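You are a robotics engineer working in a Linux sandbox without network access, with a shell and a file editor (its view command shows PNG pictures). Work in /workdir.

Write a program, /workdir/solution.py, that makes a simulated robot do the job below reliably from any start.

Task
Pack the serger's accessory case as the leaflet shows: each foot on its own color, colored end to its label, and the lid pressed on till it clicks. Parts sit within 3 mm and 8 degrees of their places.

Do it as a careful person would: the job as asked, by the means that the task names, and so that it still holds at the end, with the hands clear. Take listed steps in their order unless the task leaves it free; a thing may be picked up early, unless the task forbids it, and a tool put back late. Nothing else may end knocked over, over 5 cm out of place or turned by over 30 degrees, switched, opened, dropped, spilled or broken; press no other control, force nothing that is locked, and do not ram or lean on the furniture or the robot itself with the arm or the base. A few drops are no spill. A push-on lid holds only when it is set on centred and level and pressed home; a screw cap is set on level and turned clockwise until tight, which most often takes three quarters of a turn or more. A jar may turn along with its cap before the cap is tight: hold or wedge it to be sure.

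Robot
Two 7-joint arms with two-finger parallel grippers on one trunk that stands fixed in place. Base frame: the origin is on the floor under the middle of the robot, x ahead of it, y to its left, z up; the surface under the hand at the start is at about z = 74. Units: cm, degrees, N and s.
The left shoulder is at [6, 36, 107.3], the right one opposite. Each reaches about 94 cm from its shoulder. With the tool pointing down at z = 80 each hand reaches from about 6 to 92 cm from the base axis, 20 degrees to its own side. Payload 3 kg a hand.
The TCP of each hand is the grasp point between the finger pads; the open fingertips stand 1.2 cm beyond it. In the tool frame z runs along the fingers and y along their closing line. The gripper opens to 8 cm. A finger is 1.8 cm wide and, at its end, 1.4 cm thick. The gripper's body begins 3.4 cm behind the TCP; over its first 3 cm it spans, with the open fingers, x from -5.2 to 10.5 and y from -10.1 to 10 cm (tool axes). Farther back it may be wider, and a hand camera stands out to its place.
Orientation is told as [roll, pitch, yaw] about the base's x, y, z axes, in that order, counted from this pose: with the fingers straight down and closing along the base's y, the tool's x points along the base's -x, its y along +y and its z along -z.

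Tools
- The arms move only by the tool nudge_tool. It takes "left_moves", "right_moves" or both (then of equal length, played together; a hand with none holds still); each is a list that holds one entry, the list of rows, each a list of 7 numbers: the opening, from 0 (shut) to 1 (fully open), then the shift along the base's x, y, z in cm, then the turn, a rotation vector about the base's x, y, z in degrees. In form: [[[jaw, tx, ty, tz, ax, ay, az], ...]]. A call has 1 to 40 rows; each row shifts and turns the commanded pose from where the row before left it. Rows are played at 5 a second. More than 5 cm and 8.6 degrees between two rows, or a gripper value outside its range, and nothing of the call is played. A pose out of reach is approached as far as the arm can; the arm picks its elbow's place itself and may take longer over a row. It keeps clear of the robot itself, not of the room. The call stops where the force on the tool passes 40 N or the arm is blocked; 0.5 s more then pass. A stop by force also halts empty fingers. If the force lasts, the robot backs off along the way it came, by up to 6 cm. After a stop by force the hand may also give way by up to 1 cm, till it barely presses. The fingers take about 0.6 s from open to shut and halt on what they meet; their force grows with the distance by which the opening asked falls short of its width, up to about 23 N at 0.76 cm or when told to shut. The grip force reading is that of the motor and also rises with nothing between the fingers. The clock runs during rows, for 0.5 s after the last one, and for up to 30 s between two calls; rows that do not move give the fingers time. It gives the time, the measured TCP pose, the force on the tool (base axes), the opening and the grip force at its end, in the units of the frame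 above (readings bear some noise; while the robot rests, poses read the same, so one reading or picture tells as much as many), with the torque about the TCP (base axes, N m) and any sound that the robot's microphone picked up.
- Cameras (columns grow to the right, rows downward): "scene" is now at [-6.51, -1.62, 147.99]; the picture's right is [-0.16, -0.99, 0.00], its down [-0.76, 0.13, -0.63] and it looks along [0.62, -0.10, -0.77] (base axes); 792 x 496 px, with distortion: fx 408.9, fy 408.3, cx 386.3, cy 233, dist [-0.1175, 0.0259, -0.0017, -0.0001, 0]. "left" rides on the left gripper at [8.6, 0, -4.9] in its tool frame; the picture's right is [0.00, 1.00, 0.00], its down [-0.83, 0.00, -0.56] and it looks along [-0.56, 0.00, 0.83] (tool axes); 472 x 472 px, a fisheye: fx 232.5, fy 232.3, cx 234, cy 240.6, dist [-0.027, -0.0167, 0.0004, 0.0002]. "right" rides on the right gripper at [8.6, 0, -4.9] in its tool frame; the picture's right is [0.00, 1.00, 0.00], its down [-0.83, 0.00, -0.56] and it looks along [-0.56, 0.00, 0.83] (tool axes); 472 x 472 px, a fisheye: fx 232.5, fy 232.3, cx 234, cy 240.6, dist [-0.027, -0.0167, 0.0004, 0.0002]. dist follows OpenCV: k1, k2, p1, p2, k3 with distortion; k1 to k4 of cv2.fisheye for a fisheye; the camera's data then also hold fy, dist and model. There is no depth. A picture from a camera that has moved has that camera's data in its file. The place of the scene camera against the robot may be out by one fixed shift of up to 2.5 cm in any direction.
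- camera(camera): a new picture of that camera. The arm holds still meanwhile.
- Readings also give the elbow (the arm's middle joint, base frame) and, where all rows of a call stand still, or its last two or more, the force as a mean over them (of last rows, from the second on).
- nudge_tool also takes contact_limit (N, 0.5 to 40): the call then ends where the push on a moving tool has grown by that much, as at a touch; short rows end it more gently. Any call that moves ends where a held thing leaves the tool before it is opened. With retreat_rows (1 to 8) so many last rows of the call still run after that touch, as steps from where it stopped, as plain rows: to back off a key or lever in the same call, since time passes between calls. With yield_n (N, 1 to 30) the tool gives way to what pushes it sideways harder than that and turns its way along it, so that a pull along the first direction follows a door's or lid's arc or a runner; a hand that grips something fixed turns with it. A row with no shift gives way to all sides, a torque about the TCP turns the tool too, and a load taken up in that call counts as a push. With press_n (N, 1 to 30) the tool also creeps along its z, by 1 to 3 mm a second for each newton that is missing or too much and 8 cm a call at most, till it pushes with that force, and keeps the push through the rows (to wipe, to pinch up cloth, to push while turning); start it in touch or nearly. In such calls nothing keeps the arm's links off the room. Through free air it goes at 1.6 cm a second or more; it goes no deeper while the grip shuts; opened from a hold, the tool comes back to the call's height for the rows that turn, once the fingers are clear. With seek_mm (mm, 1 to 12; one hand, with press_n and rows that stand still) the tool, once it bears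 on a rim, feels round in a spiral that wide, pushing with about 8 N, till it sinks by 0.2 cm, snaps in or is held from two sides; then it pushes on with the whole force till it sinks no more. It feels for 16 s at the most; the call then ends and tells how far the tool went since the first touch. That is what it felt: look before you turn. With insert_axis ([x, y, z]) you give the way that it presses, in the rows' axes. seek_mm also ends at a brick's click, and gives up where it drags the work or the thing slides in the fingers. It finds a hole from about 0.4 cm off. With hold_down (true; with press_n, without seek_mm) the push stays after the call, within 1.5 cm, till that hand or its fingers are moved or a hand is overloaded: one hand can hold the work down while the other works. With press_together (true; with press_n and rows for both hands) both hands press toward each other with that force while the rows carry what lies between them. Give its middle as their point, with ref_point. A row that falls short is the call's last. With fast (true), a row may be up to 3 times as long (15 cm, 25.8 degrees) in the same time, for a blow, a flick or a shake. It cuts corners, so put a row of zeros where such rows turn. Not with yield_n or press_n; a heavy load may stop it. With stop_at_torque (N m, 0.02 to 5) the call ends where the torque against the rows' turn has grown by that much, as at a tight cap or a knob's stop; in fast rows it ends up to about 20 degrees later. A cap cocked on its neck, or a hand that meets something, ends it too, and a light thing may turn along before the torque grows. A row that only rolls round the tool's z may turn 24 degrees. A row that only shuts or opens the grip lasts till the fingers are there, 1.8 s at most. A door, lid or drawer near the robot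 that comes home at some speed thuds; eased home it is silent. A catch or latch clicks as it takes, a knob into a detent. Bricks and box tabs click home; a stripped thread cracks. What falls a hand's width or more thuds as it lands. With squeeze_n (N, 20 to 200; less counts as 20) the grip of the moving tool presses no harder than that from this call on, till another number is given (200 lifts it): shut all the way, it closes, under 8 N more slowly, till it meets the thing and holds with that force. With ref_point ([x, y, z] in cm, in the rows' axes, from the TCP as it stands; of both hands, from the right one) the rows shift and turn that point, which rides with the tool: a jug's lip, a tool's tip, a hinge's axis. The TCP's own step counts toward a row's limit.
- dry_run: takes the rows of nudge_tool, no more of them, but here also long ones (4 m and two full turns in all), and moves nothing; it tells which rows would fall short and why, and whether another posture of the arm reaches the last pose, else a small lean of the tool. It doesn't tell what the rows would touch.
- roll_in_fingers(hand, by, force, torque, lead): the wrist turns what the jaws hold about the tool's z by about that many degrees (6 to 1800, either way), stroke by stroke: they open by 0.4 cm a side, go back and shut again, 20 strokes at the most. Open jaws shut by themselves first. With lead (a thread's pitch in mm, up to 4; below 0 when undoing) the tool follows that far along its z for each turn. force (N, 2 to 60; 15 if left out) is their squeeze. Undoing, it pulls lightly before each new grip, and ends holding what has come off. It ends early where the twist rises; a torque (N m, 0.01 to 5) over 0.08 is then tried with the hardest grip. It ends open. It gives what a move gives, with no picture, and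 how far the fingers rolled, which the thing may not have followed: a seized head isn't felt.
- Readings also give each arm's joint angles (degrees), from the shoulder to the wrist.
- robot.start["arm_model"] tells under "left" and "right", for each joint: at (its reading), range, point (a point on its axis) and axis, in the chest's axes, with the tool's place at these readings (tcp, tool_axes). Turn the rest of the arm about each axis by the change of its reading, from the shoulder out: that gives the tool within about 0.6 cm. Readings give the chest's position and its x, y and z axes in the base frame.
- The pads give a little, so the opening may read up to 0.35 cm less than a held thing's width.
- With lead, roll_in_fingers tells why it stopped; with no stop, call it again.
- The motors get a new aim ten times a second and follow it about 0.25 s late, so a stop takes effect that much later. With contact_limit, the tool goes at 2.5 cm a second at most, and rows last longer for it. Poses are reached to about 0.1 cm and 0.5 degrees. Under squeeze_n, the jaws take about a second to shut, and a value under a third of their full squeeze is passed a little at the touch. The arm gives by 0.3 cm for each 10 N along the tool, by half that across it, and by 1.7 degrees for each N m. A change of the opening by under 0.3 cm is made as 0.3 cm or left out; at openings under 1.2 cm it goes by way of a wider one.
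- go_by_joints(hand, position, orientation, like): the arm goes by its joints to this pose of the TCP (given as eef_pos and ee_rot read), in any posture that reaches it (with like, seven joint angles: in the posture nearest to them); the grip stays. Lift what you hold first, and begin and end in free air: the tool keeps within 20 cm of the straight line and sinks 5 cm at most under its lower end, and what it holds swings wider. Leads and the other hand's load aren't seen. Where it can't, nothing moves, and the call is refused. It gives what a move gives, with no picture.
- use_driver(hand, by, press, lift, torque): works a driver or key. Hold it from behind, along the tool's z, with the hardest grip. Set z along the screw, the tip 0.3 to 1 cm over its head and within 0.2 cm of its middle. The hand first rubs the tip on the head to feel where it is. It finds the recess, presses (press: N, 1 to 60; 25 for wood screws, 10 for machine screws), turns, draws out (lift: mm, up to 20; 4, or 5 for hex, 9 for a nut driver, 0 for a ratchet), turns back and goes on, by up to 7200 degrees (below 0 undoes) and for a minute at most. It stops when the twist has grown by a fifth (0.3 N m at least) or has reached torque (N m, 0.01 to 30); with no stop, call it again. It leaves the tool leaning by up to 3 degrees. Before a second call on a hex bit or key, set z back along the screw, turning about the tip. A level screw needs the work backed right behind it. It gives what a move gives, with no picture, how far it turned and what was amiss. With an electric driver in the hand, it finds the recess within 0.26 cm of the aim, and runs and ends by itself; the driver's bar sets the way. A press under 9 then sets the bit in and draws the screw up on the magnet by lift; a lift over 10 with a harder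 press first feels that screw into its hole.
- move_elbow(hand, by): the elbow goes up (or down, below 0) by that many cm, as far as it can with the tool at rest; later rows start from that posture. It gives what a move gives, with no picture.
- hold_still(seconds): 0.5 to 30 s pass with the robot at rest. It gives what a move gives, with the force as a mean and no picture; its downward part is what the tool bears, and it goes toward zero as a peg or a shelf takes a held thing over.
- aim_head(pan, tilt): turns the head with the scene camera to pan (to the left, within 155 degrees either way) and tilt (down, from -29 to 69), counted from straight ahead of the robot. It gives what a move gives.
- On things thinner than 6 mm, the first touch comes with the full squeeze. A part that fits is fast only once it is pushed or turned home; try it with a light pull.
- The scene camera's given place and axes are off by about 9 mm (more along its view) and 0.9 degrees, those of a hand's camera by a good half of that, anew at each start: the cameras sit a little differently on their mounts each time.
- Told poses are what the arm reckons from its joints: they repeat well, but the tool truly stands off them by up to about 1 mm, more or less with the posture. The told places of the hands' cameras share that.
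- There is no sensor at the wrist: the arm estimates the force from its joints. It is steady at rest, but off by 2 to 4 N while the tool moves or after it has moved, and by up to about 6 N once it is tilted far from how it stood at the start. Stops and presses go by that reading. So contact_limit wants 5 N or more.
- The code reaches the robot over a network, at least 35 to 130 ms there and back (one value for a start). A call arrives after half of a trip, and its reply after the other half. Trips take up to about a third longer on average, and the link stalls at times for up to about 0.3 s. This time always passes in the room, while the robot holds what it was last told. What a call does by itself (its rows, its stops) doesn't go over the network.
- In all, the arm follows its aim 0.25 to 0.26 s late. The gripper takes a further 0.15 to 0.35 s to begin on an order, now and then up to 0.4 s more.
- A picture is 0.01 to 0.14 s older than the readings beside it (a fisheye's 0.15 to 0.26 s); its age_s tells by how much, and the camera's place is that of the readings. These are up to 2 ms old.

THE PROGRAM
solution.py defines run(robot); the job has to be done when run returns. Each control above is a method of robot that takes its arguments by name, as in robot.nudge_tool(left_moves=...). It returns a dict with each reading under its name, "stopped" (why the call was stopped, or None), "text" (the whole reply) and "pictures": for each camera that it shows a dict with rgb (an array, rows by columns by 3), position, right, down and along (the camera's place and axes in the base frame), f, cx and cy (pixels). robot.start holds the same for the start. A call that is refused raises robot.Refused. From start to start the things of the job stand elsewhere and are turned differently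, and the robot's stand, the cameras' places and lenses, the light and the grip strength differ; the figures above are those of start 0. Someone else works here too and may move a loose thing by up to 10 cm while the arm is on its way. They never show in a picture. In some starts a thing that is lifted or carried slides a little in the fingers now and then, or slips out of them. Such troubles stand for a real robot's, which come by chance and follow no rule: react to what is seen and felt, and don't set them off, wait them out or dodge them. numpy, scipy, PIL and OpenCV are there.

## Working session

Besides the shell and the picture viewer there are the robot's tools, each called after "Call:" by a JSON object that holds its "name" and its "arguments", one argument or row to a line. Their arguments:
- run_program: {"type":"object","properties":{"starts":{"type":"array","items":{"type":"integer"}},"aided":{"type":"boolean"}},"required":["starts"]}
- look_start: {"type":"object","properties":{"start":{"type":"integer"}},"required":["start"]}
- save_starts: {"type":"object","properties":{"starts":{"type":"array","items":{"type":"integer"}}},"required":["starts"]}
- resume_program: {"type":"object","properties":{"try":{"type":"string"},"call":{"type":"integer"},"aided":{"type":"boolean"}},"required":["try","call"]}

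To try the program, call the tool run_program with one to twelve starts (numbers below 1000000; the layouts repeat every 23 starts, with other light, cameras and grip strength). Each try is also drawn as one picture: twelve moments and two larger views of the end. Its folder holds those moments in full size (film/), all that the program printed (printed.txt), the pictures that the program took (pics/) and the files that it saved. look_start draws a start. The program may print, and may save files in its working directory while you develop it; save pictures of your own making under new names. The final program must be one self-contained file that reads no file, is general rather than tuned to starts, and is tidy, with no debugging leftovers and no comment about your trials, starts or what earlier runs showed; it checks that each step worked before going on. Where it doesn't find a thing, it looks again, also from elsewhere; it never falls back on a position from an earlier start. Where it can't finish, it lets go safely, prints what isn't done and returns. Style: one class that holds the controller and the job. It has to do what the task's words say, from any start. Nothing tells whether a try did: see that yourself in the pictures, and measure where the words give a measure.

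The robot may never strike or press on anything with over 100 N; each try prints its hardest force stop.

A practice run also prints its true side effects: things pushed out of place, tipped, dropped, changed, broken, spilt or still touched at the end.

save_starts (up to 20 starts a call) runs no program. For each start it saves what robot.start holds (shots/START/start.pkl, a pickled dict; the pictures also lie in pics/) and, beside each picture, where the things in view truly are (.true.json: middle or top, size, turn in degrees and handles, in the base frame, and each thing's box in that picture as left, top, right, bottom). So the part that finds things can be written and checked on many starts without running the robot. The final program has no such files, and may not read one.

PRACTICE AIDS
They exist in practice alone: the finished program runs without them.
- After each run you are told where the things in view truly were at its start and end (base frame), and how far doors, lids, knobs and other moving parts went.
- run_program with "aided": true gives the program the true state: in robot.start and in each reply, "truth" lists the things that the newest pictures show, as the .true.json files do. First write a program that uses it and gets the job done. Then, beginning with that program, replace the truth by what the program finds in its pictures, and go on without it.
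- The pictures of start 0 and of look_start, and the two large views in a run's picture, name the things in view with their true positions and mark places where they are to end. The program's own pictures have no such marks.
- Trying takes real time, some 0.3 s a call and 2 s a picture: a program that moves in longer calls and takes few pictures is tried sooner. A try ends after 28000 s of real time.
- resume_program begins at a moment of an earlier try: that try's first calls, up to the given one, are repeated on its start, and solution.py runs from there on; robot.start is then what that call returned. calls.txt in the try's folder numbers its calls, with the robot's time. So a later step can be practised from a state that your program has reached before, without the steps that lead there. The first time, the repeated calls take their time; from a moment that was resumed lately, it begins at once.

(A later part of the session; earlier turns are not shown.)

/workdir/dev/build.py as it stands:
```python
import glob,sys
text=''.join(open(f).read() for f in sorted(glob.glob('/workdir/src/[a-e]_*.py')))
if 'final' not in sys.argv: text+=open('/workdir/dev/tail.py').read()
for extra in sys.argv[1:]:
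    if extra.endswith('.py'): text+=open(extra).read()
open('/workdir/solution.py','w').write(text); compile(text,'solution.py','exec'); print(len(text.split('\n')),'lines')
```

```bash
cd /workdir && cat dev/tail.py dev/x_chaos.py dev/vis1.py dev/mkexp.py
```

```text
# ---- development tracing
import pickle as _pickle, time as _time, sys as _sys, traceback as _tb
np.set_printoptions(precision=2, suppress=True, linewidth=200)
_LOG, _TRUTH, _TROUBLES = [], {}, []
EMPTY_CASE = Record(name='case', model=CASE)
_NAMES = {'lid': 'accessory case lid', 'case': 'accessory case'}
_OUT, _PKL = open('trace.txt', 'w'), open('log.pkl', 'wb')
import resource as _res


def _say(*a): print(*a, file=_OUT, flush=True)


def _true(name):
    return _TRUTH.get(_NAMES.get(name, name))


def _err(thing, pose):
    t = _true(thing.name)
    if not t: return ''
    e = (carry(pose, (thing.model.low * (1, 1, 0) + thing.model.high) / 2) - t['centre']) @ pose_of(turn=Z * heading(pose[:3, 0]))[:3, :3]
    dy = (heading(pose[:3, 0]) - t['yaw'] - (90 if 'foot' in thing.name else 0) + 180) % 360 - 180
    if len(getattr(thing, 'spins', ())) > 1: dy = (dy + 90) % 180 - 90
    return 'err %s dyaw %.1f tilt %.1f/%d' % (e, 0 if thing.name == 'thimble' else dy, angle(pose[:3, 2], Z), t['tilt'])


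class _Robot:
    def __init__(s, r): s.r, s.start, s.Refused, s.n, s.t, s.elbow, s.thing = r, r.start, r.Refused, 0, 0, 0, None
    def __getattr__(s, name):
        def call(**kw):
            reply = getattr(s.r, name)(**kw); s.n += 1; s.t = reply.get('time', s.t)
            if name == 'camera':
                s.picture = reply['pictures']; s.truth = reply.get('truth', [])
                for t in s.truth:
                    o = _TRUTH.get(t['name'])
                    if o and norm(np.subtract(o['centre'], t['centre'])) > 0.25 and t['name'] != _NAMES.get(getattr(s, 'thing', 0), getattr(s, 'thing', 0)):
                        _say('      MOVED', t['name'], o['centre'], '->', t['centre'], o['yaw'], t['yaw'], t['tilt'])
                    _TRUTH[t['name']] = t
            if name == 'nudge_tool':
                s.elbow = max(s.elbow, reply['left_elbow'][1])
                if reply['stopped'] and 'as much as was asked' not in reply['stopped'] or reply.get('heard') or 'short' in reply['text']:
                    _say('      !', s.n, (reply['stopped'] or '')[:85], reply.get('heard'), [l[:160] for l in reply['text'].split('\n') if 'short' in l])
            if name == 'go_by_joints': _say('      joints', kw['hand'], np.round(s.last[kw['hand'] + '_joint angles']), '->', np.round(reply[kw['hand'] + '_joint angles']), np.round(np.subtract(reply[kw['hand'] + '_eef_pos'], kw['position']), 2), reply[kw['hand'] + '_ee_rot'], reply['stopped'])
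            if name == 'nudge_tool': s.last = reply
            if name == 'dry_run' and 'fall short' in reply['text']: _say('      dry:', reply['text'][:170].replace('\n', ' '))
            return reply
        return call


def _trace(name, after=None):
    inner = getattr(Packer, name)
    def outer(s, *a, **kw):
        t0 = _time.process_time()
        try: result = inner(s, *a, **kw)
        except Exception as e:
            if not hasattr(e, 'told'):
                e.told = 1; _say('%4d %5.0fs %s TROUBLE in %s: %s' % (s.robot.n, s.robot.t, s.hand[0], name, e)); _TROUBLES.append('%s: %s' % (getattr(s.robot, 'thing', ''), e))
            raise
        text = after(s, result, *a, **kw) if after else ''
        if text is not None: _say('%4d %5.0fs %s %s %s (%.1fs)' % (s.robot.n, s.robot.t, s.hand[0], name, text, _time.process_time() - t0))
        return result
    setattr(Packer, name, outer)


def _looked(s, view):
    f, names = _sys._getframe(2), []
    while f and len(names) < 3:
        if f.f_code.co_name not in ('outer', '<listcomp>', '<lambda>', 'look_at', 'look', 'look_two_ways', 'look_into_case', '_named'): names.append(f.f_code.co_name)
        f = f.f_back
    _LOG.append(dict(call=s.robot.n, where=names, hand=s.hand, picture=s.robot.picture[s.hand], truth=s.robot.truth, mount=s.arm.mount, tint=s.arm.tint,
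                     width=s.width(), case=s.case, mat=s.mat, leaflet=s.leaflet, poses=dict(s.poses), packed=list(s.packed), thing=getattr(s.robot, 'thing', None),
                     held=s.load and s.load.held, joints=s.reading[s.hand + '_joint angles']))
    _pickle.dump(_LOG[-1], _PKL); _PKL.flush(); _LOG[-1]['picture'] = None


def _planned(s, p, thing):
    if p is None: return 'NO PLAN'
    pose = s.poses[thing.name]
    if p.held is None: return 'SLIDE at %s by %s pitch %.0f str %.1f' % (carry(inv(pose), p.grasp[:3, 3]), (p.goal - p.grasp)[:2, 3], np.degrees(np.arcsin(p.grasp[2, 0])), posture(p.hand, p.grasp).stretch)
    a, b = posture(p.hand, p.grasp), posture(p.hand, p.goal); ax = abs(p.held[1, :3]).argmax()
    return '%s ax%d skew %.0f pitch %.0f roll %.0f open %.1f/%.1f str %.1f tw %.0f -> %s pitch %.0f tw %.0f' % (
        'direct' if p.direct else 'RELOC', ax, min(angle(pose[:3, ax], p.grasp[:3, 1]), angle(-pose[:3, ax], p.grasp[:3, 1])) * (thing.name != 'thimble'),
        np.degrees(np.arcsin(p.grasp[2, 0])), np.degrees(np.arcsin(p.grasp[2, 1])), p.opening, p.width, a.stretch, a.twist, (p.goal @ p.held)[:2, 3].round(), np.degrees(np.arcsin(p.goal[2, 0])), b.twist)


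def _measured(s, goal):
    if goal is None: return 'CASE LOST'
    d = np.r_[change(np.eye(4), inv(_LOG[-1]['held']) @ s.load.held)]
    return 'held change %s %s; goal %s; case %s' % (d, _err(s.load.thing, s.tool() @ s.load.held), np.r_[change(moved(s.tool(), -s.load.thing.hover * Z), goal)][[0, 1, 2, 5]], _err(EMPTY_CASE, s.case))


_trace('picture', _looked)
_trace('get_bearings', lambda s, r: 'case %s mat %s' % (_err(EMPTY_CASE, s.case) or s.case[:3, 3], s.mat[:3, 3]))
_trace('calibrate_camera', lambda s, r: '%s tint %s %s' % (np.r_[change(MOUNT, s.arm.mount)], s.arm.tint, _err(EMPTY_CASE, s.case)))
_trace('survey', lambda s, r: 'mat %s leaflet %s true %s' % (s.mat[:3, 3], None if s.leaflet is None else carry(s.leaflet, X * 9.65), (_true('accessory case leaflet') or {}).get('centre')))
_trace('note', lambda s, r, thing, g: '%s %s' % (thing.name, g and 'w %.1f at %s %s' % (g.worth, g.pose[:3, 3].round(1), _err(thing, g.pose))))
_trace('sight', lambda s, r, thing, views: None if r else thing.name + ' NOT THERE')
_trace('choose_plan', _planned)
_set_jaws = Packer.set_jaws
def _jaws(s, opening):
    _set_jaws(s, opening)
    if not opening: _say('      shut', s.width())
Packer.set_jaws = _jaws
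_trace('pick', lambda s, r, p: 'width %.2f/%.2f' % (s.width(), p.width))
_trace('measure_load', _measured)
_trace('press', lambda s, r, goal, h: 'to %.2f: z %.2f F %.1f' % (h, r, s.push()))
_trace('check_seat', lambda s, r, thing, views: '%s %s %s distinct %s off %s' % (thing.name, bool(r.seated), _err(thing, s.seat(thing)), r.distinct, np.r_[change(np.eye(4), inv(s.seat(thing)) @ r.pose)].round(1) if not r.seated else ''))
for _n in ('hunt', 'find_case_again'): _trace(_n)
_trace('let_go', lambda s, r, play: None)
_trace('glide', lambda s, r, goal, *a, **k: None if r else 'stopped %s from goal F %.1f' % ((s.tool() - goal)[:3, 3], s.push()))
for _n in ('set_down', 'travel', 'approach', 'lower_into_seat', 'bring_over_seat', 'look_into_case', 'take_stock', 'attempt', 'set_up', 'inspect', 'get_clear', 'withdraw'): _trace(_n, lambda *a, **k: None)
_attempt = Packer.attempt
def _named(s, thing):
    s.robot.thing = thing.name; _say('--', thing.name, 'failures', s.failures)
    return _attempt(s, thing)
Packer.attempt = _named


def run(robot):
    r = _Robot(robot)
    try:
        Packer(r).do_job()
    except Exception:
        _tb.print_exc(file=_sys.stdout)
    print('END time %.0f calls %d pictures %d cpu %.0f mem %d troubles %d %s' % (r.t, r.n, len(_LOG), _time.process_time(), _res.getrusage(0).ru_maxrss // 1024, len(_TROUBLES), '; '.join(dict.fromkeys(_TROUBLES))[:300]))
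_play, _CH = Packer.play, {'n': 0}
def _chaos(s, path, still=0, **o):
    if 'rng' not in _CH: _CH['rng'] = np.random.default_rng(int(np.asarray(s.robot.start['pictures']['left']['rgb']).sum()))
    g = _CH['rng']
    if s.load and len(path) > 6 and not o and _CH['n'] < 6 and g.random() < 0.4:
        _CH['n'] += 1
        k = min(int(len(path) * g.uniform(0.4, 1.0)), 38)
        rows = s.rows(path[:k + 1])
        for row in rows[s.hand + '_moves'][0][-3:]: row[0] = min(s.width() + 1.5, 8) / 8
        s.reading = s.robot.nudge_tool(**rows); s.arm.aim = path[k]
        _say('      DROP', s.load.thing.name, 'at', carry(inv(s.case), s.tool()[:3, 3]).round(1))
        _play(s, path[k][None]); _play(s, path[k][None], still=3)
    return _play(s, path, still, **o)
Packer.play = _chaos
exec(open('/workdir/dev/vis0.py').read())
def newview(e):
    v=view_of(e['picture'],e['mount'],e['tint']); rgb=e['picture']['rgb']
    v=screened(v,fingers(v.tool,e['width'])); v.rgb=rgb; return v
NAMES={'lid':'accessory case lid','case':'accessory case'}
def tr(e,name):
    return next((t for t in e['truth'] if t['name']==NAMES.get(name,name)),None)
def others(e,name=None):
    poses={**e['poses'],**{n:e['case']@THINGS[n].seat for n in e['packed']}}
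    return [(THINGS[n].outline,p) for n,p in poses.items() if n!=name]
def draw(im,A,view,model,pose,colour=(0,255,255),found=True,reach=2):
    e=find_edges(model,pose,view,reach)
    for p,f in zip(project(view,carry(pose,e.points)),e.found):
        cv2.circle(im,tuple(np.round((A@[*p,1])*8).astype(int)),9,colour,-1,cv2.LINE_AA,3)
        if found: cv2.circle(im,tuple(np.round((A@[*f,1])*8).astype(int)),7,(255,0,255),-1,cv2.LINE_AA,3)
def zoom(view,c,half,size,gain=1.3):
    k=size/(2*half); A=np.array([[k,0,size/2-k*c[0]],[0,k,size/2-k*c[1]]])
    return np.clip(cv2.warpAffine(view.rgb,A,(size,size),flags=cv2.INTER_CUBIC)*float(gain),0,255).astype(np.uint8),A
import json
def picview(run,name,mount,tint):
    p=json.load(open(f'/workdir/runs/{run}/pics/{name}.json')); p['rgb']=cv2.imread(f'/workdir/runs/{run}/pics/{name}.png')[:,:,::-1].copy()
    m=moved(MOUNT,mount[:3],mount[3:]); v=view_of(p,m,np.array(tint)); v=screened(v,fingers(v.tool,8)); v.rgb=p['rgb']; return v
def packer(e):
    p=Packer.__new__(Packer); p.case,p.mat,p.leaflet,p.poses,p.packed=e['case'],e['mat'],e['leaflet'],{k:v for k,v in e['poses'].items() if k not in e['packed']},set(e['packed']); return p
def fullview(e):
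    v=view_of(e['picture'],e['mount'],e['tint']); v.rgb=e['picture']['rgb']
    return screened(v if e['mat'] is None else without_floor(v,e['mat']),fingers(v.tool,e['width']))
def grey(ev): return np.dstack([np.clip(ev*127+128,0,255)]*3).astype(np.uint8)
def label(im,t): cv2.putText(im,t,(3,14),0,.45,(255,255,0),1,cv2.LINE_AA); return im
def surveys(L):
    out=[];cur=[]
    for i,e in enumerate(L):
        if 'survey' in e['where'][:1]: cur.append(i)
        if len(cur)==len(SURVEY) or (cur and 'survey' not in e['where'][:1]): out.append(cur); cur=[]
    return out
def agreement(model, pose, views):
    total, area = np.sum([support(model, pose[None], view, evidence_maps(model, view)) for view in views], (0, 2))
    return total / (area + 1)
"""python3 dev/mkexp.py RUN CALL body.py : dev build + restored state + experiment(p) in body.py"""
import pickle,sys,base64,subprocess
_run,i,body=sys.argv[1],int(sys.argv[2]),sys.argv[3]
exec(open('/workdir/dev/vis0.py').read())
L=load(_run); e=dict([l for l in L if l['call']>=i][0]); e.pop('picture'); e['packed']=set(e['packed'])
e['cal']={l['hand']:(l['mount'],l['tint']) for l in L}
open('/workdir/tmp/_state.py','w').write('''
import base64 as _b
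_S=_pickle.loads(_b.b64decode(%r))
def restore(robot):
    r=_Robot(robot); p=Packer.__new__(Packer); start=robot.start
    pics={h:r.camera(camera=h)['pictures'][h] for h in SIDES}
    r.start=dict(start,pictures=pics); Packer.__init__(p,r)
    for h in SIDES:
        p.hands[h].mount,p.hands[h].tint=_S['cal'][h]; p.hands[h].opening=start[h+'_grip_width']
    p.hand=_S['hand']; p.case,p.mat,p.leaflet,p.poses,p.packed=[_S[k] for k in('case','mat','leaflet','poses','packed')]
    if _S['held'] is not None: p.load=Record(thing=THINGS[_S['thing']],held=_S['held'],origin=None); p.arm.opening=0
    return p
def run(robot):
    try: experiment(restore(robot))
    except Exception: _tb.print_exc(file=_sys.stdout)
'''%base64.b64encode(pickle.dumps(e)))
subprocess.run(['python3','/workdir/dev/build.py','/workdir/tmp/_state.py',body]); print('resume at call',e['call']-1)
```

```bash
cd /workdir && for s in 49 59; do echo "=== $s"; cat runs/023_start$s/printed.txt | cut -c1-400 | head -5; grep -n "DROP\|TROUBLE\|MOVED" runs/023_start$s/trace.txt | cut -c1-170 | head -40; done
```

```text
=== 49
Not done: lid (last trouble: the case is not to be seen).
END time 1735 calls 790 pictures 268 cpu 704 mem 317 troubles 39 cording foot: it slipped from the fingers; needle inserter: it slipped from the fingers; lid: it slipped from the fingers; lid: the case is not to be seen
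68:      DROP cording foot at [-19.6  -3.3   5. ]
69: 152   290s l TROUBLE in travel: it slipped from the fingers
79:      DROP cording foot at [ 9.6 -3.   6.5]
80: 170   323s l TROUBLE in travel: it slipped from the fingers
265:      DROP needle inserter at [-19.6   5.4   8. ]
266: 543  1078s l TROUBLE in travel: it slipped from the fingers
323:      DROP lid at [-0.1  0.  10.8]
324: 639  1246s r TROUBLE in travel: it slipped from the fingers
330: 652  1270s r TROUBLE in find_case_again: the case is not to be seen
332: 656  1284s r TROUBLE in find_case_again: the case is not to be seen
334: 660  1298s r TROUBLE in find_case_again: the case is not to be seen
336: 664  1312s r TROUBLE in find_case_again: the case is not to be seen
338: 668  1324s r TROUBLE in find_case_again: the case is not to be seen
340: 672  1337s r TROUBLE in find_case_again: the case is not to be seen
342: 676  1351s r TROUBLE in find_case_again: the case is not to be seen
344: 680  1364s r TROUBLE in find_case_again: the case is not to be seen
346: 684  1377s r TROUBLE in find_case_again: the case is not to be seen
348: 688  1393s r TROUBLE in find_case_again: the case is not to be seen
350: 692  1406s r TROUBLE in find_case_again: the case is not to be seen
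351: 696  1421s r TROUBLE in find_case_again: the case is not to be seen
352: 700  1436s r TROUBLE in find_case_again: the case is not to be seen
353: 704  1449s r TROUBLE in find_case_again: the case is not to be seen
354: 708  1462s r TROUBLE in find_case_again: the case is not to be seen
355: 712  1477s r TROUBLE in find_case_again: the case is not to be seen
356: 716  1490s r TROUBLE in find_case_again: the case is not to be seen
357: 720  1503s r TROUBLE in find_case_again: the case is not to be seen
358: 724  1515s r TROUBLE in find_case_again: the case is not to be seen
359: 728  1528s r TROUBLE in find_case_again: the case is not to be seen
360: 732  1542s r TROUBLE in find_case_again: the case is not to be seen
361: 736  1554s r TROUBLE in find_case_again: the case is not to be seen
362: 740  1567s r TROUBLE in find_case_again: the case is not to be seen
363: 744  1579s r TROUBLE in find_case_again: the case is not to be seen
364: 748  1592s r TROUBLE in find_case_again: the case is not to be seen
365: 752  1604s r TROUBLE in find_case_again: the case is not to be seen
366: 756  1616s r TROUBLE in find_case_again: the case is not to be seen
367: 760  1629s r TROUBLE in find_case_again: the case is not to be seen
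368: 764  1642s r TROUBLE in find_case_again: the case is not to be seen
369: 768  1656s r TROUBLE in find_case_again: the case is not to be seen
370: 772  1670s r TROUBLE in find_case_again: the case is not to be seen
371: 776  1682s r TROUBLE in find_case_again: the case is not to be seen
=== 59
Not done: thimble, lid (last trouble: the lid is not to be seen).
END time 1820 calls 1018 pictures 368 cpu 495 mem 334 troubles 18 elastic foot: it slipped from the fingers; beading foot: it slipped from the fingers; needle case: the fingers met something; looper brush: it slipped from the fingers; lid: it slipped from the fingers; lid: the lid is not to be seen
42:      DROP elastic foot at [-26.9  -2.4   8.1]
43: 102   195s l TROUBLE in travel: it slipped from the fingers
119:      DROP beading foot at [-10.5 -19.8   4.1]
120: 244   430s l TROUBLE in travel: it slipped from the fingers
130:      DROP beading foot at [ -7.8 -20.    4.4]
131: 262   463s l TROUBLE in travel: it slipped from the fingers
176: 352   629s l TROUBLE in pick: the fingers met something
225:      DROP looper brush at [-18.6   7.4   8.1]
226: 445   783s l TROUBLE in travel: it slipped from the fingers
241:      DROP looper brush at [-9.   6.9  8.1]
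242: 469   824s l TROUBLE in travel: it slipped from the fingers
290:      DROP lid at [ 2.9 -0.1 10.8]
291: 565   990s r TROUBLE in travel: it slipped from the fingers
301: 600  1049s l TROUBLE in hunt: the lid is not to be seen
311: 652  1142s l TROUBLE in hunt: the lid is not to be seen
318: 680  1196s r TROUBLE in hunt: the lid is not to be seen
325: 708  1248s l TROUBLE in hunt: the lid is not to be seen
335: 760  1338s l TROUBLE in hunt: the lid is not to be seen
342: 788  1389s r TROUBLE in hunt: the lid is not to be seen
349: 816  1439s l TROUBLE in hunt: the lid is not to be seen
359: 868  1531s l TROUBLE in hunt: the lid is not to be seen
366: 896  1586s r TROUBLE in hunt: the lid is not to be seen
373: 926  1646s l TROUBLE in hunt: the lid is not to be seen
383: 978  1735s l TROUBLE in hunt: the lid is not to be seen
```

```bash
cd /workdir && for s in 50 58 55; do echo "=== $s"; cat runs/023_start$s/printed.txt | cut -c1-400 | head -5; grep -n "DROP\|TROUBLE\|MOVED" runs/023_start$s/trace.txt | cut -c1-150 | head -45; done
```

```text
=== 50
Not done: piping foot, beading foot, needle inserter, lid (last trouble: it does not sit in the fingers as it should).
END time 6573 calls 3285 pictures 1138 cpu 2013 mem 364 troubles 31 piping foot: it slipped from the fingers; elastic foot: it slipped from the fingers; blind hem foot: it slipped from the fingers; ruffle foot: it slipped from the fingers; beading foot: it slipped from the fingers; needle inserter: it does not sit in the fingers as it should; needle inserter: there 
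38:      DROP piping foot at [-17.8  -3.6   8.1]
39:  94   196s l TROUBLE in travel: it slipped from the fingers
54:      DROP piping foot at [-2.  -3.1  6.4]
55: 118   238s l TROUBLE in travel: it slipped from the fingers
252:      DROP elastic foot at [-5.8 -2.9  8.1]
253: 451  1058s l TROUBLE in travel: it slipped from the fingers
287:      DROP blind hem foot at [-23.8   7.    8.1]
288: 517  1158s l TROUBLE in travel: it slipped from the fingers
334: 600  1290s l TROUBLE in travel: it slipped from the fingers
349:      DROP ruffle foot at [ 1.9 -1.3  8.1]
350: 624  1330s l TROUBLE in travel: it slipped from the fingers
371:      DROP ruffle foot at [ -5.5 -15.5   3.9]
372: 665  1430s r TROUBLE in travel: it slipped from the fingers
396: 708  1517s l TROUBLE in glide: it slipped from the fingers
447: 816  1704s l TROUBLE in travel: it slipped from the fingers
576:1094  2196s r TROUBLE in pick: it does not sit in the fingers as it should
599:1146  2320s r TROUBLE in attempt: there is no way to grip it
637:1242  2563s r TROUBLE in pick: it does not sit in the fingers as it should
673:1330  2756s r TROUBLE in pick: it does not sit in the fingers as it should
876:1826  3761s r TROUBLE in lower_into_seat: it does not go into its place
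888:1849  3802s r TROUBLE in lower_into_seat: it does not go into its place
907:1898  3902s r TROUBLE in lower_into_seat: it does not go into its place
919:1921  3944s r TROUBLE in lower_into_seat: it does not go into its place
939:1962  4013s r TROUBLE in lower_into_seat: it does not go into its place
951:1985  4056s r TROUBLE in lower_into_seat: it does not go into its place
970:2034  4154s r TROUBLE in lower_into_seat: it does not go into its place
982:2057  4196s r TROUBLE in lower_into_seat: it does not go into its place
1002:2098  4264s r TROUBLE in lower_into_seat: it does not go into its place
1014:2121  4305s r TROUBLE in lower_into_seat: it does not go into its place
1016:      MOVED beading foot [67.8, -11.8, 80.3] -> [55.0, -4.1, 74.8] -90.0 -90.0 0
1035:2172  4415s r TROUBLE in pick: it does not sit in the fingers as it should
1069:2260  4599s r TROUBLE in pick: it does not sit in the fingers as it should
1104:2357  4801s r TROUBLE in pick: it does not sit in the fingers as it should
1205:2599  5292s l TROUBLE in glide: it slipped from the fingers
1394:3027  6050s r TROUBLE in pick: it does not sit in the fingers as it should
1429:3115  6231s r TROUBLE in pick: it does not sit in the fingers as it should
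1454:3184  6362s r TROUBLE in pick: it does not sit in the fingers as it should
1488:3272  6543s r TROUBLE in pick: it does not sit in the fingers as it should
=== 58
Not done: piping foot, lid (last trouble: it does not sit in the fingers as it should).
END time 4021 calls 2018 pictures 738 cpu 1202 mem 336 troubles 12 piping foot: it slipped from the fingers; elastic foot: it does not go into its place; elastic foot: it slipped from the fingers; ruffle foot: it slipped from the fingers; needle case: it slipped from the fingers; needle case: it does not sit in the fingers as it should; oil bottle: it slipped from 
53: 113   225s l TROUBLE in travel: it slipped from the fingers
68:      DROP piping foot at [-1.9 -3.1  6.6]
69: 137   264s l TROUBLE in travel: it slipped from the fingers
236: 433   940s l TROUBLE in lower_into_seat: it does not go into its place
238:      DROP elastic foot at [-8.1 14.9 10.1]
239: 436   944s l TROUBLE in travel: it slipped from the fingers
254:      DROP elastic foot at [-5.7 -2.9  6.6]
255: 460   985s l TROUBLE in travel: it slipped from the fingers
333:      DROP ruffle foot at [24.1  4.2  5.1]
334: 609  1271s l TROUBLE in travel: it slipped from the fingers
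344:      DROP ruffle foot at [24.5  4.2  5.3]
345: 627  1304s l TROUBLE in travel: it slipped from the fingers
432:      DROP needle case at [1.9 1.8 6.5]
433: 803  1604s l TROUBLE in travel: it slipped from the fingers
450: 837  1654s l TROUBLE in pick: it does not sit in the fingers as it should
483: 899  1754s l TROUBLE in glide: it slipped from the fingers
515: 959  1884s l TROUBLE in glide: it slipped from the fingers
524: 973  1911s l TROUBLE in pick: it does not sit in the fingers as it should
=== 55
Not done: beading foot, thimble, lid (last trouble: it slipped from the fingers).
END time 3060 calls 1681 pictures 631 cpu 759 mem 330 troubles 9 blind hem foot: it slipped from the fingers; cording foot: the way is blocked; cording foot: it slipped from the fingers; beading foot: it slipped from the fingers; thimble: it slipped from the fingers
55:      DROP blind hem foot at [-14.1  -3.5   8.1]
56: 127   233s l TROUBLE in travel: it slipped from the fingers
75: 161   292s l TROUBLE in travel: the way is blocked
85:      DROP cording foot at [-27.7   2.7   5.1]
86: 180   347s l TROUBLE in travel: it slipped from the fingers
136: 276   528s l TROUBLE in travel: it slipped from the fingers
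167:      DROP thimble at [-27.    2.8   5.7]
168: 336   638s l TROUBLE in travel: it slipped from the fingers
178:      DROP thimble at [-28.6   3.2   5.1]
179: 354   670s l TROUBLE in travel: it slipped from the fingers
198:      DROP thimble at [3.6 2.  8.1]
199: 398   759s l TROUBLE in travel: it slipped from the fingers
222: 438   820s l TROUBLE in glide: it slipped from the fingers
241:      DROP thimble at [  8.  -17.    8.1]
242: 474   881s l TROUBLE in travel: it slipped from the fingers
293:      MOVED thimble [38.5, -11.4, 72.6] -> [43.1, -11.3, 72.6] 65.0 0.0 169
294:      MOVED thimble [43.1, -11.3, 72.6] -> [43.6, -11.7, 72.6] 0.0 -9.0 169
300:      MOVED thimble [43.6, -11.7, 72.6] -> [44.9, -13.7, 72.6] -9.0 -41.0 169
301:      MOVED thimble [44.9, -13.7, 72.6] -> [45.1, -14.3, 72.6] -41.0 -50.0 169
304:      MOVED thimble [45.1, -14.3, 72.6] -> [45.1, -15.1, 72.6] -50.0 -60.0 169
309:      MOVED thimble [45.1, -15.1, 72.6] -> [44.8, -16.7, 72.6] -60.0 -82.0 169
316:      MOVED thimble [44.8, -16.7, 72.6] -> [42.4, -19.0, 72.6] -82.0 -128.0 169
317:      MOVED thimble [42.4, -19.0, 72.6] -> [41.7, -19.1, 72.6] -128.0 -136.0 169
322:      MOVED thimble [41.7, -19.1, 72.6] -> [39.6, -19.0, 72.6] -136.0 -165.0 169
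323:      MOVED thimble [39.6, -19.0, 72.6] -> [39.0, -18.8, 72.6] -165.0 -174.0 169
326:      MOVED thimble [39.0, -18.8, 72.6] -> [38.2, -18.3, 72.6] -174.0 173.0 169
331:      MOVED thimble [38.2, -18.3, 72.6] -> [36.8, -16.5, 72.5] 173.0 142.0 169
336:      MOVED thimble [36.8, -16.5, 72.5] -> [36.6, -14.6, 72.5] 142.0 114.0 179
337:      MOVED thimble [36.6, -14.6, 72.5] -> [36.7, -13.8, 72.5] 114.0 106.0 169
342:      MOVED thimble [36.7, -13.8, 72.5] -> [37.5, -12.3, 72.6] 106.0 83.0 169
343:      MOVED thimble [37.5, -12.3, 72.6] -> [37.9, -11.9, 72.6] 83.0 76.0 169
346:      MOVED thimble [37.9, -11.9, 72.6] -> [38.5, -11.4, 72.6] 76.0 65.0 169
351:      MOVED thimble [38.5, -11.4, 72.6] -> [40.4, -10.7, 72.6] 65.0 35.0 179
356:      MOVED thimble [40.4, -10.7, 72.6] -> [42.4, -11.0, 72.6] 35.0 7.0 179
357:      MOVED thimble [42.4, -11.0, 72.6] -> [43.0, -11.3, 72.5] 7.0 -2.0 179
361:      MOVED thimble [43.0, -11.3, 72.5] -> [43.7, -11.8, 72.6] -2.0 -11.0 169
362:      MOVED thimble [43.7, -11.8, 72.6] -> [44.2, -12.3, 72.6] -11.0 -20.0 169
365:      MOVED thimble [44.2, -12.3, 72.6] -> [44.7, -13.1, 72.5] -20.0 -33.0 169
370:      MOVED thimble [44.7, -13.1, 72.5] -> [45.1, -15.5, 72.6] -33.0 -66.0 169
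377:      MOVED thimble [45.1, -15.5, 72.6] -> [43.4, -18.4, 72.6] -66.0 -112.0 169
378:      MOVED thimble [43.4, -18.4, 72.6] -> [42.8, -18.7, 72.6] -112.0 -121.0 169
380:      MOVED thimble [42.8, -18.7, 72.6] -> [42.4, -18.9, 72.6] -121.0 -127.0 169
381:      MOVED thimble [42.4, -18.9, 72.6] -> [41.8, -19.1, 72.6] -127.0 -136.0 169
387:      MOVED thimble [41.8, -19.1, 72.6] -> [41.1, -19.2, 72.6] -136.0 -146.0 169
388:      MOVED thimble [41.1, -19.2, 72.6] -> [40.4, -19.2, 72.6] -146.0 -155.0 169
```

```bash
cd /workdir && sed -n 36,130p runs/023_start50/trace.txt | cut -c1-190
```

```text
      shut 1.7
  92   193s l pick width 1.70/1.78 (0.0s)
      DROP piping foot at [-17.8  -3.6   8.1]
  94   196s l TROUBLE in travel: it slipped from the fingers
-- piping foot failures 1
  96   198s l find_case_again  (4.4s)
  97   198s l choose_plan RELOC ax1 skew 1 pitch 3 roll 0 open 4.2/1.8 str 59.9 tw 67 -> [67.  8.] pitch 3 tw 69 (0.7s)
 101   209s l sight piping foot NOT THERE (1.0s)
 103   212s l note piping foot w 2.0 at [67.1 16.7 74.9] err [-0.02 -0.01 -0.03] dyaw -0.5 tilt 0.0/0 (0.0s)
 103   212s l hunt  (0.7s)
-- piping foot failures 1
 104   212s l choose_plan direct ax1 skew 0 pitch -0 roll 0 open 3.0/1.8 str 56.1 tw -118 -> [68. -8.] pitch 0 tw -100 (0.1s)
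 108   220s l note piping foot w 2.9 at [67.  16.7 74.9] err [-0.1  -0.01 -0.03] dyaw -1.4 tilt 0.0/0 (0.0s)
 109   220s l choose_plan direct ax1 skew 0 pitch -0 roll 0 open 3.0/1.8 str 56.1 tw -119 -> [68. -8.] pitch -0 tw -100 (0.1s)
 111   225s l note piping foot w 2.8 at [67.  16.7 74.9] err [-0.1  -0.01 -0.03] dyaw -1.4 tilt 0.0/0 (0.0s)
 112   225s l choose_plan direct ax1 skew 0 pitch -0 roll 0 open 3.0/1.8 str 56.1 tw -119 -> [68. -8.] pitch -0 tw -100 (0.1s)
      shut 1.7
 116   234s l pick width 1.70/1.78 (0.0s)
      DROP piping foot at [-2.  -3.1  6.4]
 118   238s l TROUBLE in travel: it slipped from the fingers
-- piping foot failures 2
 121   240s l find_case_again  (3.1s)
      joints left [ -6. -29.  -1. 156.  -0.  54.  -6.] -> [ -6. -29.  -1. 156.  -0.  54.  -6.] [ 0.02 -0.02  0.03] [-0.1, 0.2, -0.1] None
 145   278s r note lid w 31.7 at [ 75.9 -38.8  74.9] err [-0.04  0.01 -0.03] dyaw -0.2 tilt 0.0/0 (0.0s)
 145   278s r note looper brush w 10.3 at [ 83.9 -19.1  74.9] err [ 0.02  0.02 -0.09] dyaw -0.1 tilt 0.0/0 (0.0s)
 145   278s r note needle inserter w 3.3 at [89.5 12.6 74.9] err [-0.11 -0.12 -0.01] dyaw -0.0 tilt 0.0/0 (0.0s)
 145   278s r note oil bottle w 7.7 at [59.6 19.6 75.2] err [ 0.14 -0.06  0.03] dyaw -0.2 tilt 90.0/90 (0.0s)
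 145   278s r note needle case w 9.5 at [85.6  0.2 74.9] err [0.12 0.08 0.01] dyaw 0.4 tilt 0.0/0 (0.0s)
 145   278s r note piping foot w -0.5 at [68.  -9.4 78.4] err [-0.29 -0.37  0.06] dyaw 30.7 tilt 180.0/180 (0.0s)
 145   278s r note elastic foot w 4.1 at [83.1 32.6 74. ] err [-0.05 -0.03 -0.01] dyaw -1.9 tilt 0.0/0 (0.0s)
 145   278s r note blind hem foot w 4.3 at [85.1 23.7 74.9] err [0.   0.05 0.03] dyaw -1.1 tilt 0.0/0 (0.0s)
 145   278s r note cording foot w 4.3 at [73.9 16.2 74.9] err [ 0.02  0.1  -0.04] dyaw -1.0 tilt 0.0/0 (0.0s)
 145   278s r note ruffle foot w 4.9 at [82.3 14.3 74.9] err [ 0.1  -0.21 -0.05] dyaw 1.2 tilt 0.0/0 (0.0s)
 145   278s r note beading foot w 2.6 at [92.5 24.3 74.7] err [ 0.04 -0.07  0.16] dyaw -1.6 tilt 17.2/15 (0.0s)
 145   278s r note thimble w 2.5 at [61.7 36.1 74. ] err [ 0.11 -0.04  0.  ] dyaw 0.0 tilt 0.0/0 (0.0s)
 145   278s r survey mat [75.99 -9.73 73.99] leaflet [105.07 -12.22  74.04] true [104.9, -12.2, 87.3] (34.2s)
 147   310s r find_case_again  (6.0s)
      joints right [-10. -28. -14. 154.  -8.  53. -18.] -> [ -8. -28. -17. 154. -10.  53. -17.] [-0.04  0.01 -0.04] [-0.2, -0.1, 0.0] None
 171   351s l note lid w 31.6 at [ 75.8 -38.8  74.9] err [ 0.06 -0.02 -0.02] dyaw 0.1 tilt 0.0/0 (0.0s)
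 171   351s l note looper brush w 10.3 at [ 83.9 -19.1  74.9] err [-0.01  0.04 -0.08] dyaw -0.2 tilt 0.0/0 (0.0s)
 171   351s l note needle inserter w 1.7 at [89.5 12.6 74.9] err [-0.07 -0.05 -0.01] dyaw -0.4 tilt 0.0/0 (0.0s)
 171   351s l note oil bottle w 6.3 at [59.6 19.6 75.2] err [ 0.13 -0.03  0.03] dyaw 0.1 tilt 90.0/90 (0.0s)
 171   351s l note needle case w 9.5 at [85.6  0.1 74.9] err [-0.03 -0.07  0.02] dyaw 0.2 tilt 0.0/0 (0.0s)
 171   351s l note piping foot w -0.2 at [ 67.9 -10.1  78.4] err [0.25 0.11 0.06] dyaw -1.1 tilt 180.0/180 (0.0s)
 171   351s l note elastic foot w 4.8 at [83.1 32.5 74. ] err [ 0.01  0.01 -0.01] dyaw -1.0 tilt 0.0/0 (0.0s)
 171   351s l note blind hem foot w 4.3 at [85.  23.7 74.9] err [-0.07  0.05  0.04] dyaw -1.1 tilt 0.0/0 (0.0s)
 171   351s l note cording foot w 4.2 at [74.  16.2 74.9] err [ 0.04  0.08 -0.04] dyaw -0.3 tilt 0.0/0 (0.0s)
 171   351s l note ruffle foot w 5.3 at [82.2 14.3 74.9] err [ 0.06 -0.24 -0.04] dyaw -0.4 tilt 0.0/0 (0.0s)
 171   351s l note beading foot w 3.1 at [92.6 24.2 74.7] err [ 0.11 -0.15  0.2 ] dyaw -1.9 tilt 14.5/15 (0.0s)
 171   351s l note thimble w 2.5 at [61.8 36.1 74. ] err [0.12 0.02 0.  ] dyaw 0.0 tilt 0.0/0 (0.0s)
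 171   351s l survey mat [75.99 -9.78 73.99] leaflet [105.07 -12.31  73.99] true [104.9, -12.2, 87.3] (36.7s)
 171   351s l hunt  (42.7s)
-- piping foot failures 2
 175   387s l check_seat piping foot False err [-0.3   2.07 -0.49] dyaw 164.1 tilt 0.0/180 distinct False off [ 0.   0.6  0.4 44.5 -1.9  0.1] (0.2s)
      joints left [  3. -29.  -9. 156.  -6.  54.  -2.] -> [ -4. -29.  -2. 156.  -2.  54.  -5.] [-0.01  0.02  0.05] [0.1, 0.1, -0.2] None
 178   393s r choose_plan RELOC ax0 skew 2 pitch -1 roll -0 open 6.8/4.4 str 59.6 tw -20 -> [52. -8.] pitch 43 tw -2 (0.8s)
 182   401s r sight piping foot NOT THERE (1.0s)
 184   404s r note piping foot None (0.0s)
 186   405s r find_case_again  (4.4s)
      joints right [-24. -27.  -2. 154.  -1.  53. -25.] -> [ -8. -28. -18. 153. -10.  54. -18.] [-0.02 -0.01  0.04] [0.2, 0.1, 0.1] None
 210   446s l note lid w 29.9 at [ 75.9 -38.7  74.9] err [-0.01 -0.05 -0.05] dyaw -0.7 tilt 0.0/0 (0.0s)
 210   446s l note looper brush w 9.2 at [ 83.9 -19.1  74.9] err [-0.04 -0.04 -0.11] dyaw 0.0 tilt 0.0/0 (0.0s)
 210   446s l note needle inserter w 1.1 at [89.5 12.5 74.9] err [-0.03 -0.04 -0.03] dyaw -0.6 tilt 0.0/0 (0.0s)
 210   446s l note oil bottle w 6.7 at [59.6 19.6 75.2] err [ 0.13 -0.08  0.03] dyaw -0.1 tilt 90.0/90 (0.0s)
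 210   446s l note needle case w 9.4 at [85.6  0.1 74.9] err [ 0.01 -0.06 -0.01] dyaw 0.1 tilt 0.0/0 (0.0s)
 210   446s l note piping foot w -0.8 at [63.4 37.1 74.9] err [-5.96 46.12 -2.66] dyaw 163.4 tilt 90.0/180 (0.0s)
 210   446s l note elastic foot w 4.8 at [83.1 32.6 74. ] err [-0.05 -0.01 -0.01] dyaw -0.7 tilt 0.0/0 (0.0s)
 210   446s l note blind hem foot w 4.4 at [85.  23.7 74.9] err [-0.02  0.09  0.01] dyaw -0.1 tilt 0.0/0 (0.0s)
 210   446s l note cording foot w 4.3 at [74.  16.2 74.9] err [ 0.06  0.08 -0.06] dyaw -0.3 tilt 0.0/0 (0.0s)
 210   446s l note ruffle foot w 5.0 at [82.2 14.4 74.9] err [ 0.03 -0.22 -0.06] dyaw -0.6 tilt 0.0/0 (0.0s)
 210   446s l note beading foot w 3.3 at [92.5 24.3 74.7] err [ 0.06 -0.07  0.18] dyaw -2.4 tilt 17.8/15 (0.0s)
 210   446s l note thimble w 2.3 at [61.7 36.1 74. ] err [0.1  0.05 0.  ] dyaw 0.0 tilt 0.0/0 (0.0s)
 210   446s l survey mat [75.98 -9.73 73.97] leaflet [105.04 -12.17  73.99] true [104.9, -12.2, 87.3] (36.6s)
 210   446s l hunt  (41.2s)
-- piping foot failures 2
 214   482s l check_seat piping foot False err [-0.3   2.09 -0.49] dyaw 164.1 tilt 0.0/180 distinct False off [-0.   0.3  0.3 22.8  1.5  1.8] (0.2s)
 215   482s l choose_plan RELOC ax0 skew 1 pitch 1 roll -0 open 6.8/4.4 str 67.6 tw -9 -> [52. -8.] pitch -22 tw -26 (0.8s)
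 219   489s l note piping foot w 1.3 at [ 68.  -10.   78.4] err [-0.08 -0.03  0.05] dyaw -179.3 tilt 180.0/180 (0.0s)
 219   489s l sight piping foot NOT THERE (1.1s)
 221   492s l note piping foot None (0.0s)
 223   493s l find_case_again  (5.7s)
      joints left [ -3. -30.  -3. 156.  -2.  53.  -4.] -> [ -3. -29.  -3. 156.  -2.  53.  -5.] [ 0.04  0.03 -0.04] [0.2, 0.0, 0.1] None
 247   537s r note lid w 31.9 at [ 75.9 -38.8  74.9] err [-0.05  0.01 -0.06] dyaw -0.0 tilt 0.0/0 (0.0s)
 247   537s r note looper brush w 10.0 at [ 83.9 -19.   74.9] err [ 0.04 -0.   -0.12] dyaw -0.1 tilt 0.0/0 (0.0s)
 247   537s r note needle inserter w 3.6 at [89.5 12.5 74.9] err [-0.04 -0.04 -0.05] dyaw -0.2 tilt 0.0/0 (0.0s)
 247   537s r note oil bottle w 7.3 at [59.6 19.5 75.2] err [ 0.2  -0.05  0.03] dyaw -2.6 tilt 90.0/90 (0.0s)
 247   537s r note needle case w 10.1 at [85.6  0.1 74.9] err [ 0.02 -0.07 -0.02] dyaw 0.6 tilt 0.0/0 (0.0s)
 247   537s r note piping foot w 1.7 at [ 67.9 -10.   78.4] err [-0.22 -0.04  0.05] dyaw -179.6 tilt 180.0/180 (0.0s)
 247   537s r note elastic foot w 4.7 at [83.1 32.5 74. ] err [ 0.01  0.01 -0.01] dyaw -0.6 tilt 0.0/0 (0.0s)
 247   537s r note blind hem foot w 4.7 at [85.3 23.5 74.9] err [-0.03 -0.29  0.  ] dyaw -0.2 tilt 0.0/0 (0.0s)
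 247   537s r note cording foot w 4.4 at [74.  16.2 74.9] err [ 0.12  0.03 -0.08] dyaw -0.3 tilt 0.0/0 (0.0s)
 247   537s r note ruffle foot w 5.4 at [82.3 14.6 74.9] err [-0.09 -0.02 -0.08] dyaw -0.3 tilt 0.0/0 (0.0s)
 247   537s r note beading foot w 2.6 at [92.5 24.  74.6] err [ 0.07 -0.12  0.11] dyaw -2.9 tilt 16.7/15 (0.0s)
 247   537s r note thimble w 2.9 at [61.7 36.1 74. ] err [0.12 0.07 0.  ] dyaw 0.0 tilt 0.0/0 (0.0s)
 247   537s r survey mat [76.02 -9.78 73.95] leaflet [105.11 -12.42  73.94] true [104.9, -12.2, 87.3] (37.6s)
```

```bash
cd /workdir && sed -n 60,130p runs/023_start58/trace.txt | cut -c1-190; grep -n "beading" runs/023_start55/trace.txt | cut -c1-190 | head -40
```

```text
-- piping foot failures 1
 123   240s l choose_plan direct ax1 skew 0 pitch -0 roll 0 open 3.0/1.8 str 56.6 tw -56 -> [73.  2.] pitch -0 tw -110 (0.1s)
 127   248s l note piping foot w 2.8 at [68.9 21.8 74.9] err [ 0.07 -0.03 -0.03] dyaw 0.6 tilt 0.0/0 (0.0s)
 128   248s l choose_plan direct ax1 skew 0 pitch -0 roll 0 open 3.0/1.8 str 56.6 tw -57 -> [73.  2.] pitch -0 tw -110 (0.1s)
 130   252s l note piping foot w 2.4 at [68.9 21.8 74.9] err [ 0.07 -0.03 -0.03] dyaw 0.5 tilt 0.0/0 (0.0s)
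 131   252s l choose_plan direct ax1 skew 0 pitch -0 roll 0 open 3.0/1.8 str 56.6 tw -57 -> [73.  2.] pitch -0 tw -110 (0.1s)
      shut 1.73
 135   260s l pick width 1.73/1.78 (0.0s)
      DROP piping foot at [-1.9 -3.1  6.6]
 137   264s l TROUBLE in travel: it slipped from the fingers
-- piping foot failures 2
 140   267s l find_case_again  (3.2s)
      joints left [-23. -31.  17. 156.  11.  54. -15.] -> [ -4. -30.  -2. 156.  -2.  53.  -5.] [-0.01 -0.01  0.02] [0.2, -0.2, -0.1] None
 164   304s r note lid w 32.7 at [ 79.3 -27.9  74.9] err [-0.01 -0.04 -0.03] dyaw -0.0 tilt 0.0/0 (0.0s)
 164   304s r note looper brush w 9.6 at [93.1 22.3 74. ] err [ 0.04 -0.01 -0.08] dyaw 0.3 tilt 0.0/0 (0.0s)
 164   304s r note needle inserter w 4.4 at [81.9 31.8 74.9] err [ 0.09 -0.04 -0.02] dyaw 0.2 tilt 0.0/0 (0.0s)
 164   304s r note oil bottle w 11.9 at [73.5 33.5 74.9] err [0.03 0.01 0.03] dyaw 2.6 tilt 0.0/0 (0.0s)
 164   304s r note needle case w 9.5 at [86.6 10.2 74.9] err [-0.11 -0.12  0.01] dyaw 0.7 tilt 0.0/0 (0.0s)
 164   304s r note piping foot w 1.2 at [74.1  0.3 78.4] err [0.08 0.06 0.05] dyaw 179.5 tilt 180.0/180 (0.0s)
 164   304s r note elastic foot w 4.2 at [62.7 21.5 74.9] err [-0.05 -0.1  -0.03] dyaw -1.1 tilt 0.0/0 (0.0s)
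 164   304s r note blind hem foot w 3.2 at [61.7 44.2 74. ] err [-0.01 -0.04  0.05] dyaw 0.6 tilt 0.0/0 (0.0s)
 164   304s r note cording foot w 4.0 at [71.3 44.6 74. ] err [-0.06  0.02 -0.03] dyaw 1.0 tilt 0.0/0 (0.0s)
 164   304s r note ruffle foot w 4.1 at [92.9 36.2 74.7] err [ 0.03 -0.1   0.12] dyaw 4.1 tilt 15.0/14 (0.0s)
 164   304s r note beading foot w 3.7 at [58.2 30.8 74. ] err [-0.01 -0.12  0.01] dyaw -2.7 tilt 0.0/0 (0.0s)
 164   304s r note thimble w 2.8 at [57.5  6.7 74. ] err [0.01 0.02 0.  ] dyaw 0.0 tilt 0.0/0 (0.0s)
 164   304s r survey mat [76.21  1.05 73.98] leaflet [104.22  -7.05  73.98] true [104.0, -7.2, 87.3] (35.4s)
 166   336s r find_case_again  (3.5s)
      joints right [ -8. -28. -17. 154. -10.  54. -16.] -> [ -8. -28. -18. 154. -10.  54. -17.] [-0.03 -0.02  0.05] [-0.1, 0.0, -0.1] None
 190   374s l note lid w 31.5 at [ 79.3 -28.   74.9] err [-0.08  0.01 -0.05] dyaw 2.1 tilt 0.0/0 (0.0s)
 190   374s l note looper brush w 10.2 at [93.1 22.2 74. ] err [ 0.03 -0.02 -0.08] dyaw 0.5 tilt 0.0/0 (0.0s)
 190   374s l note needle inserter w 5.8 at [81.9 31.8 74.9] err [ 0.06  0.02 -0.03] dyaw 0.0 tilt 0.0/0 (0.0s)
 190   374s l note oil bottle w 11.4 at [73.4 33.6 74.9] err [ 0.15 -0.02  0.02] dyaw 2.6 tilt 0.0/0 (0.0s)
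 190   374s l note needle case w 10.5 at [86.6 10.1 74.9] err [ 0.06  0.09 -0.  ] dyaw 0.3 tilt 0.0/0 (0.0s)
 190   374s l note piping foot w 0.8 at [74.1  0.3 78.4] err [0.1  0.07 0.05] dyaw 179.5 tilt 180.0/180 (0.0s)
 190   374s l note elastic foot w 4.4 at [62.7 21.5 74.9] err [-0.03 -0.09 -0.04] dyaw 1.2 tilt 0.0/0 (0.0s)
 190   374s l note blind hem foot w 4.1 at [61.7 44.2 74. ] err [-0.02 -0.03  0.05] dyaw 1.2 tilt 0.0/0 (0.0s)
 190   374s l note cording foot w 4.5 at [71.3 44.7 74. ] err [-0.02  0.13 -0.03] dyaw -0.4 tilt 0.0/0 (0.0s)
 190   374s l note ruffle foot w 3.8 at [92.9 36.2 74.6] err [ 0.04 -0.07  0.07] dyaw 3.1 tilt 16.2/14 (0.0s)
 190   374s l note beading foot w 3.8 at [58.2 30.7 74. ] err [ 0.01 -0.02  0.01] dyaw -3.7 tilt 0.0/0 (0.0s)
 190   374s l note thimble w 3.0 at [57.5  6.7 74. ] err [ 0.   -0.02  0.  ] dyaw 0.0 tilt 0.0/0 (0.0s)
 190   374s l survey mat [76.2   1.09 73.97] leaflet [104.24  -7.04  73.99] true [104.0, -7.2, 87.3] (35.6s)
 190   374s l hunt  (39.1s)
-- piping foot failures 2
 194   410s l check_seat piping foot False err [ 1.02 -1.36 -0.49] dyaw -162.0 tilt 0.0/180 distinct False off [ 0.   0.4  0.4 38.5  0.3 -1.6] (0.2s)
 195   410s l choose_plan RELOC ax0 skew 1 pitch -2 roll -0 open 7.2/4.4 str 66.6 tw -23 -> [55. -8.] pitch 36 tw 4 (0.8s)
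 199   417s l note piping foot w 0.5 at [74.1  0.3 78.4] err [-0.05 -0.1   0.05] dyaw -16.4 tilt 180.0/180 (0.0s)
 199   417s l sight piping foot NOT THERE (1.0s)
 201   419s l note piping foot None (0.0s)
 203   421s l find_case_again  (3.6s)
      joints left [-16. -30.  10. 156.   6.  54. -11.] -> [ -4. -30.  -2. 156.  -2.  54.  -5.] [-0.01 -0.02  0.04] [0.1, 0.1, 0.1] None
 227   458s r note lid w 32.6 at [ 79.4 -28.   74.9] err [-0.09 -0.08 -0.02] dyaw 0.1 tilt 0.0/0 (0.0s)
 227   458s r note looper brush w 10.1 at [92.5 22.2 74.8] err [-0.15 -0.06  0.14] dyaw -0.3 tilt 90.0/0 (0.0s)
 227   458s r note needle inserter w 5.8 at [81.8 31.8 74.9] err [ 0.11  0.07 -0.01] dyaw 0.1 tilt 0.0/0 (0.0s)
 227   458s r note oil bottle w 11.9 at [73.5 33.5 74.9] err [ 0.05 -0.03  0.04] dyaw 3.0 tilt 0.0/0 (0.0s)
 227   458s r note needle case w 9.7 at [86.7 10.1 74.9] err [-0.11 -0.1   0.02] dyaw 0.9 tilt 0.0/0 (0.0s)
 227   458s r note piping foot w 0.3 at [74.1  0.3 78.4] err [0.08 0.06 0.05] dyaw 179.4 tilt 180.0/180 (0.0s)
 227   458s r note elastic foot w 4.5 at [62.7 21.4 74.9] err [-0.04 -0.02 -0.02] dyaw -2.1 tilt 0.0/0 (0.0s)
 227   458s r note blind hem foot w 3.4 at [61.7 44.2 74. ] err [ 0.   -0.02  0.05] dyaw 1.1 tilt 0.0/0 (0.0s)
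 227   458s r note cording foot w 4.0 at [71.3 44.6 74. ] err [-0.04  0.03 -0.03] dyaw 1.0 tilt 0.0/0 (0.0s)
 227   458s r note ruffle foot w 4.2 at [92.8 36.2 74.8] err [ 0.12 -0.06  0.22] dyaw 3.9 tilt 13.7/14 (0.0s)
 227   458s r note beading foot w 3.9 at [58.2 30.8 74. ] err [ 0.   -0.06  0.01] dyaw -4.3 tilt 0.0/0 (0.0s)
 227   458s r note thimble w 2.8 at [57.4  6.6 74. ] err [0.07 0.1  0.  ] dyaw 0.0 tilt 0.0/0 (0.0s)
 227   458s r survey mat [76.22  1.03 73.99] leaflet [104.21  -7.04  74.03] true [104.0, -7.2, 87.3] (37.2s)
 227   458s r hunt  (41.0s)
-- piping foot failures 2
 231   495s r check_seat piping foot False err [ 1.04 -1.31 -0.49] dyaw -161.8 tilt 0.0/180 distinct False off [ 0.2  0.4  0.4 52.8 -2.8  2.3] (0.2s)
      joints right [  7. -31. -31. 153. -19.  55. -10.] -> [ -7. -28. -18. 154. -10.  54. -17.] [-0.02 -0.03  0.03] [0.1, 0.1, 0.2] None
 234   502s l choose_plan RELOC ax0 skew 4 pitch -10 roll -0 open 6.8/4.4 str 65.6 tw -20 -> [49. -4.] pitch 43 tw 7 (0.8s)
 238   511s l note piping foot w 0.6 at [74.2  0.2 78.4] err [ 0.03 -0.09  0.06] dyaw -14.5 tilt 180.0/180 (0.0s)
 238   511s l sight piping foot NOT THERE (1.1s)
 240   513s l note piping foot None (0.0s)
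17:  60    96s r note beading foot w 4.2 at [77.  29.8 74.9] err [0.08 0.01 0.02] dyaw 0.5 tilt 0.0/0 (0.0s)
97: 207   386s r note beading foot w 2.8 at [77.1 29.8 74.9] err [-0.02  0.03  0.01] dyaw -0.3 tilt 0.0/0 (0.0s)
127:-- beading foot failures 0
129: 267   512s l note beading foot w 4.1 at [77.1 29.8 74.9] err [ 0.01 -0.04  0.01] dyaw -0.2 tilt 0.0/0 (0.0s)
131: 270   518s l note beading foot w 3.8 at [77.1 29.8 74.9] err [ 0.01 -0.04  0.01] dyaw -0.3 tilt 0.0/0 (0.0s)
137:-- beading foot failures 1
140: 283   543s l note beading foot w 4.3 at [73.6 23.3 74.9] err [ 0.09 -0.1   0.01] dyaw 0.2 tilt 0.0/0 (0.0s)
142: 286   548s l note beading foot w 4.1 at [73.6 23.3 74.9] err [ 0.09 -0.1   0.01] dyaw 0.2 tilt 0.0/0 (0.0s)
150: 303   577s l check_seat beading foot True err [-0.03  0.14  0.01] dyaw 0.1 tilt 0.0/0 distinct True off  (0.2s)
391: 721  1348s r check_seat beading foot True err [0.08 0.06 0.01] dyaw -0.1 tilt 0.0/0 distinct True off  (0.1s)
544:1195  2177s l check_seat beading foot False err [-0.14  0.11  0.01] dyaw 0.2 tilt 0.0/0 distinct True off [-0.2  0.1  0.2 -0.4  5.8  0.1] (0.1s)
545:1199  2184s l check_seat beading foot True err [-0.1   0.1   0.01] dyaw 0.2 tilt 0.0/0 distinct True off  (0.1s)
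699:1675  3046s l check_seat beading foot False err [-0.12  0.1   0.01] dyaw 0.2 tilt 0.0/0 distinct True off [-0.2  0.1  0.2  0.7  5.4  0.3] (0.2s)
700:1679  3053s l check_seat beading foot False err [-0.09  0.1   0.01] dyaw 0.2 tilt 0.0/0 distinct True off [-0.2  0.1  0.2  2.6  6.7 -2.1] (0.2s)
```

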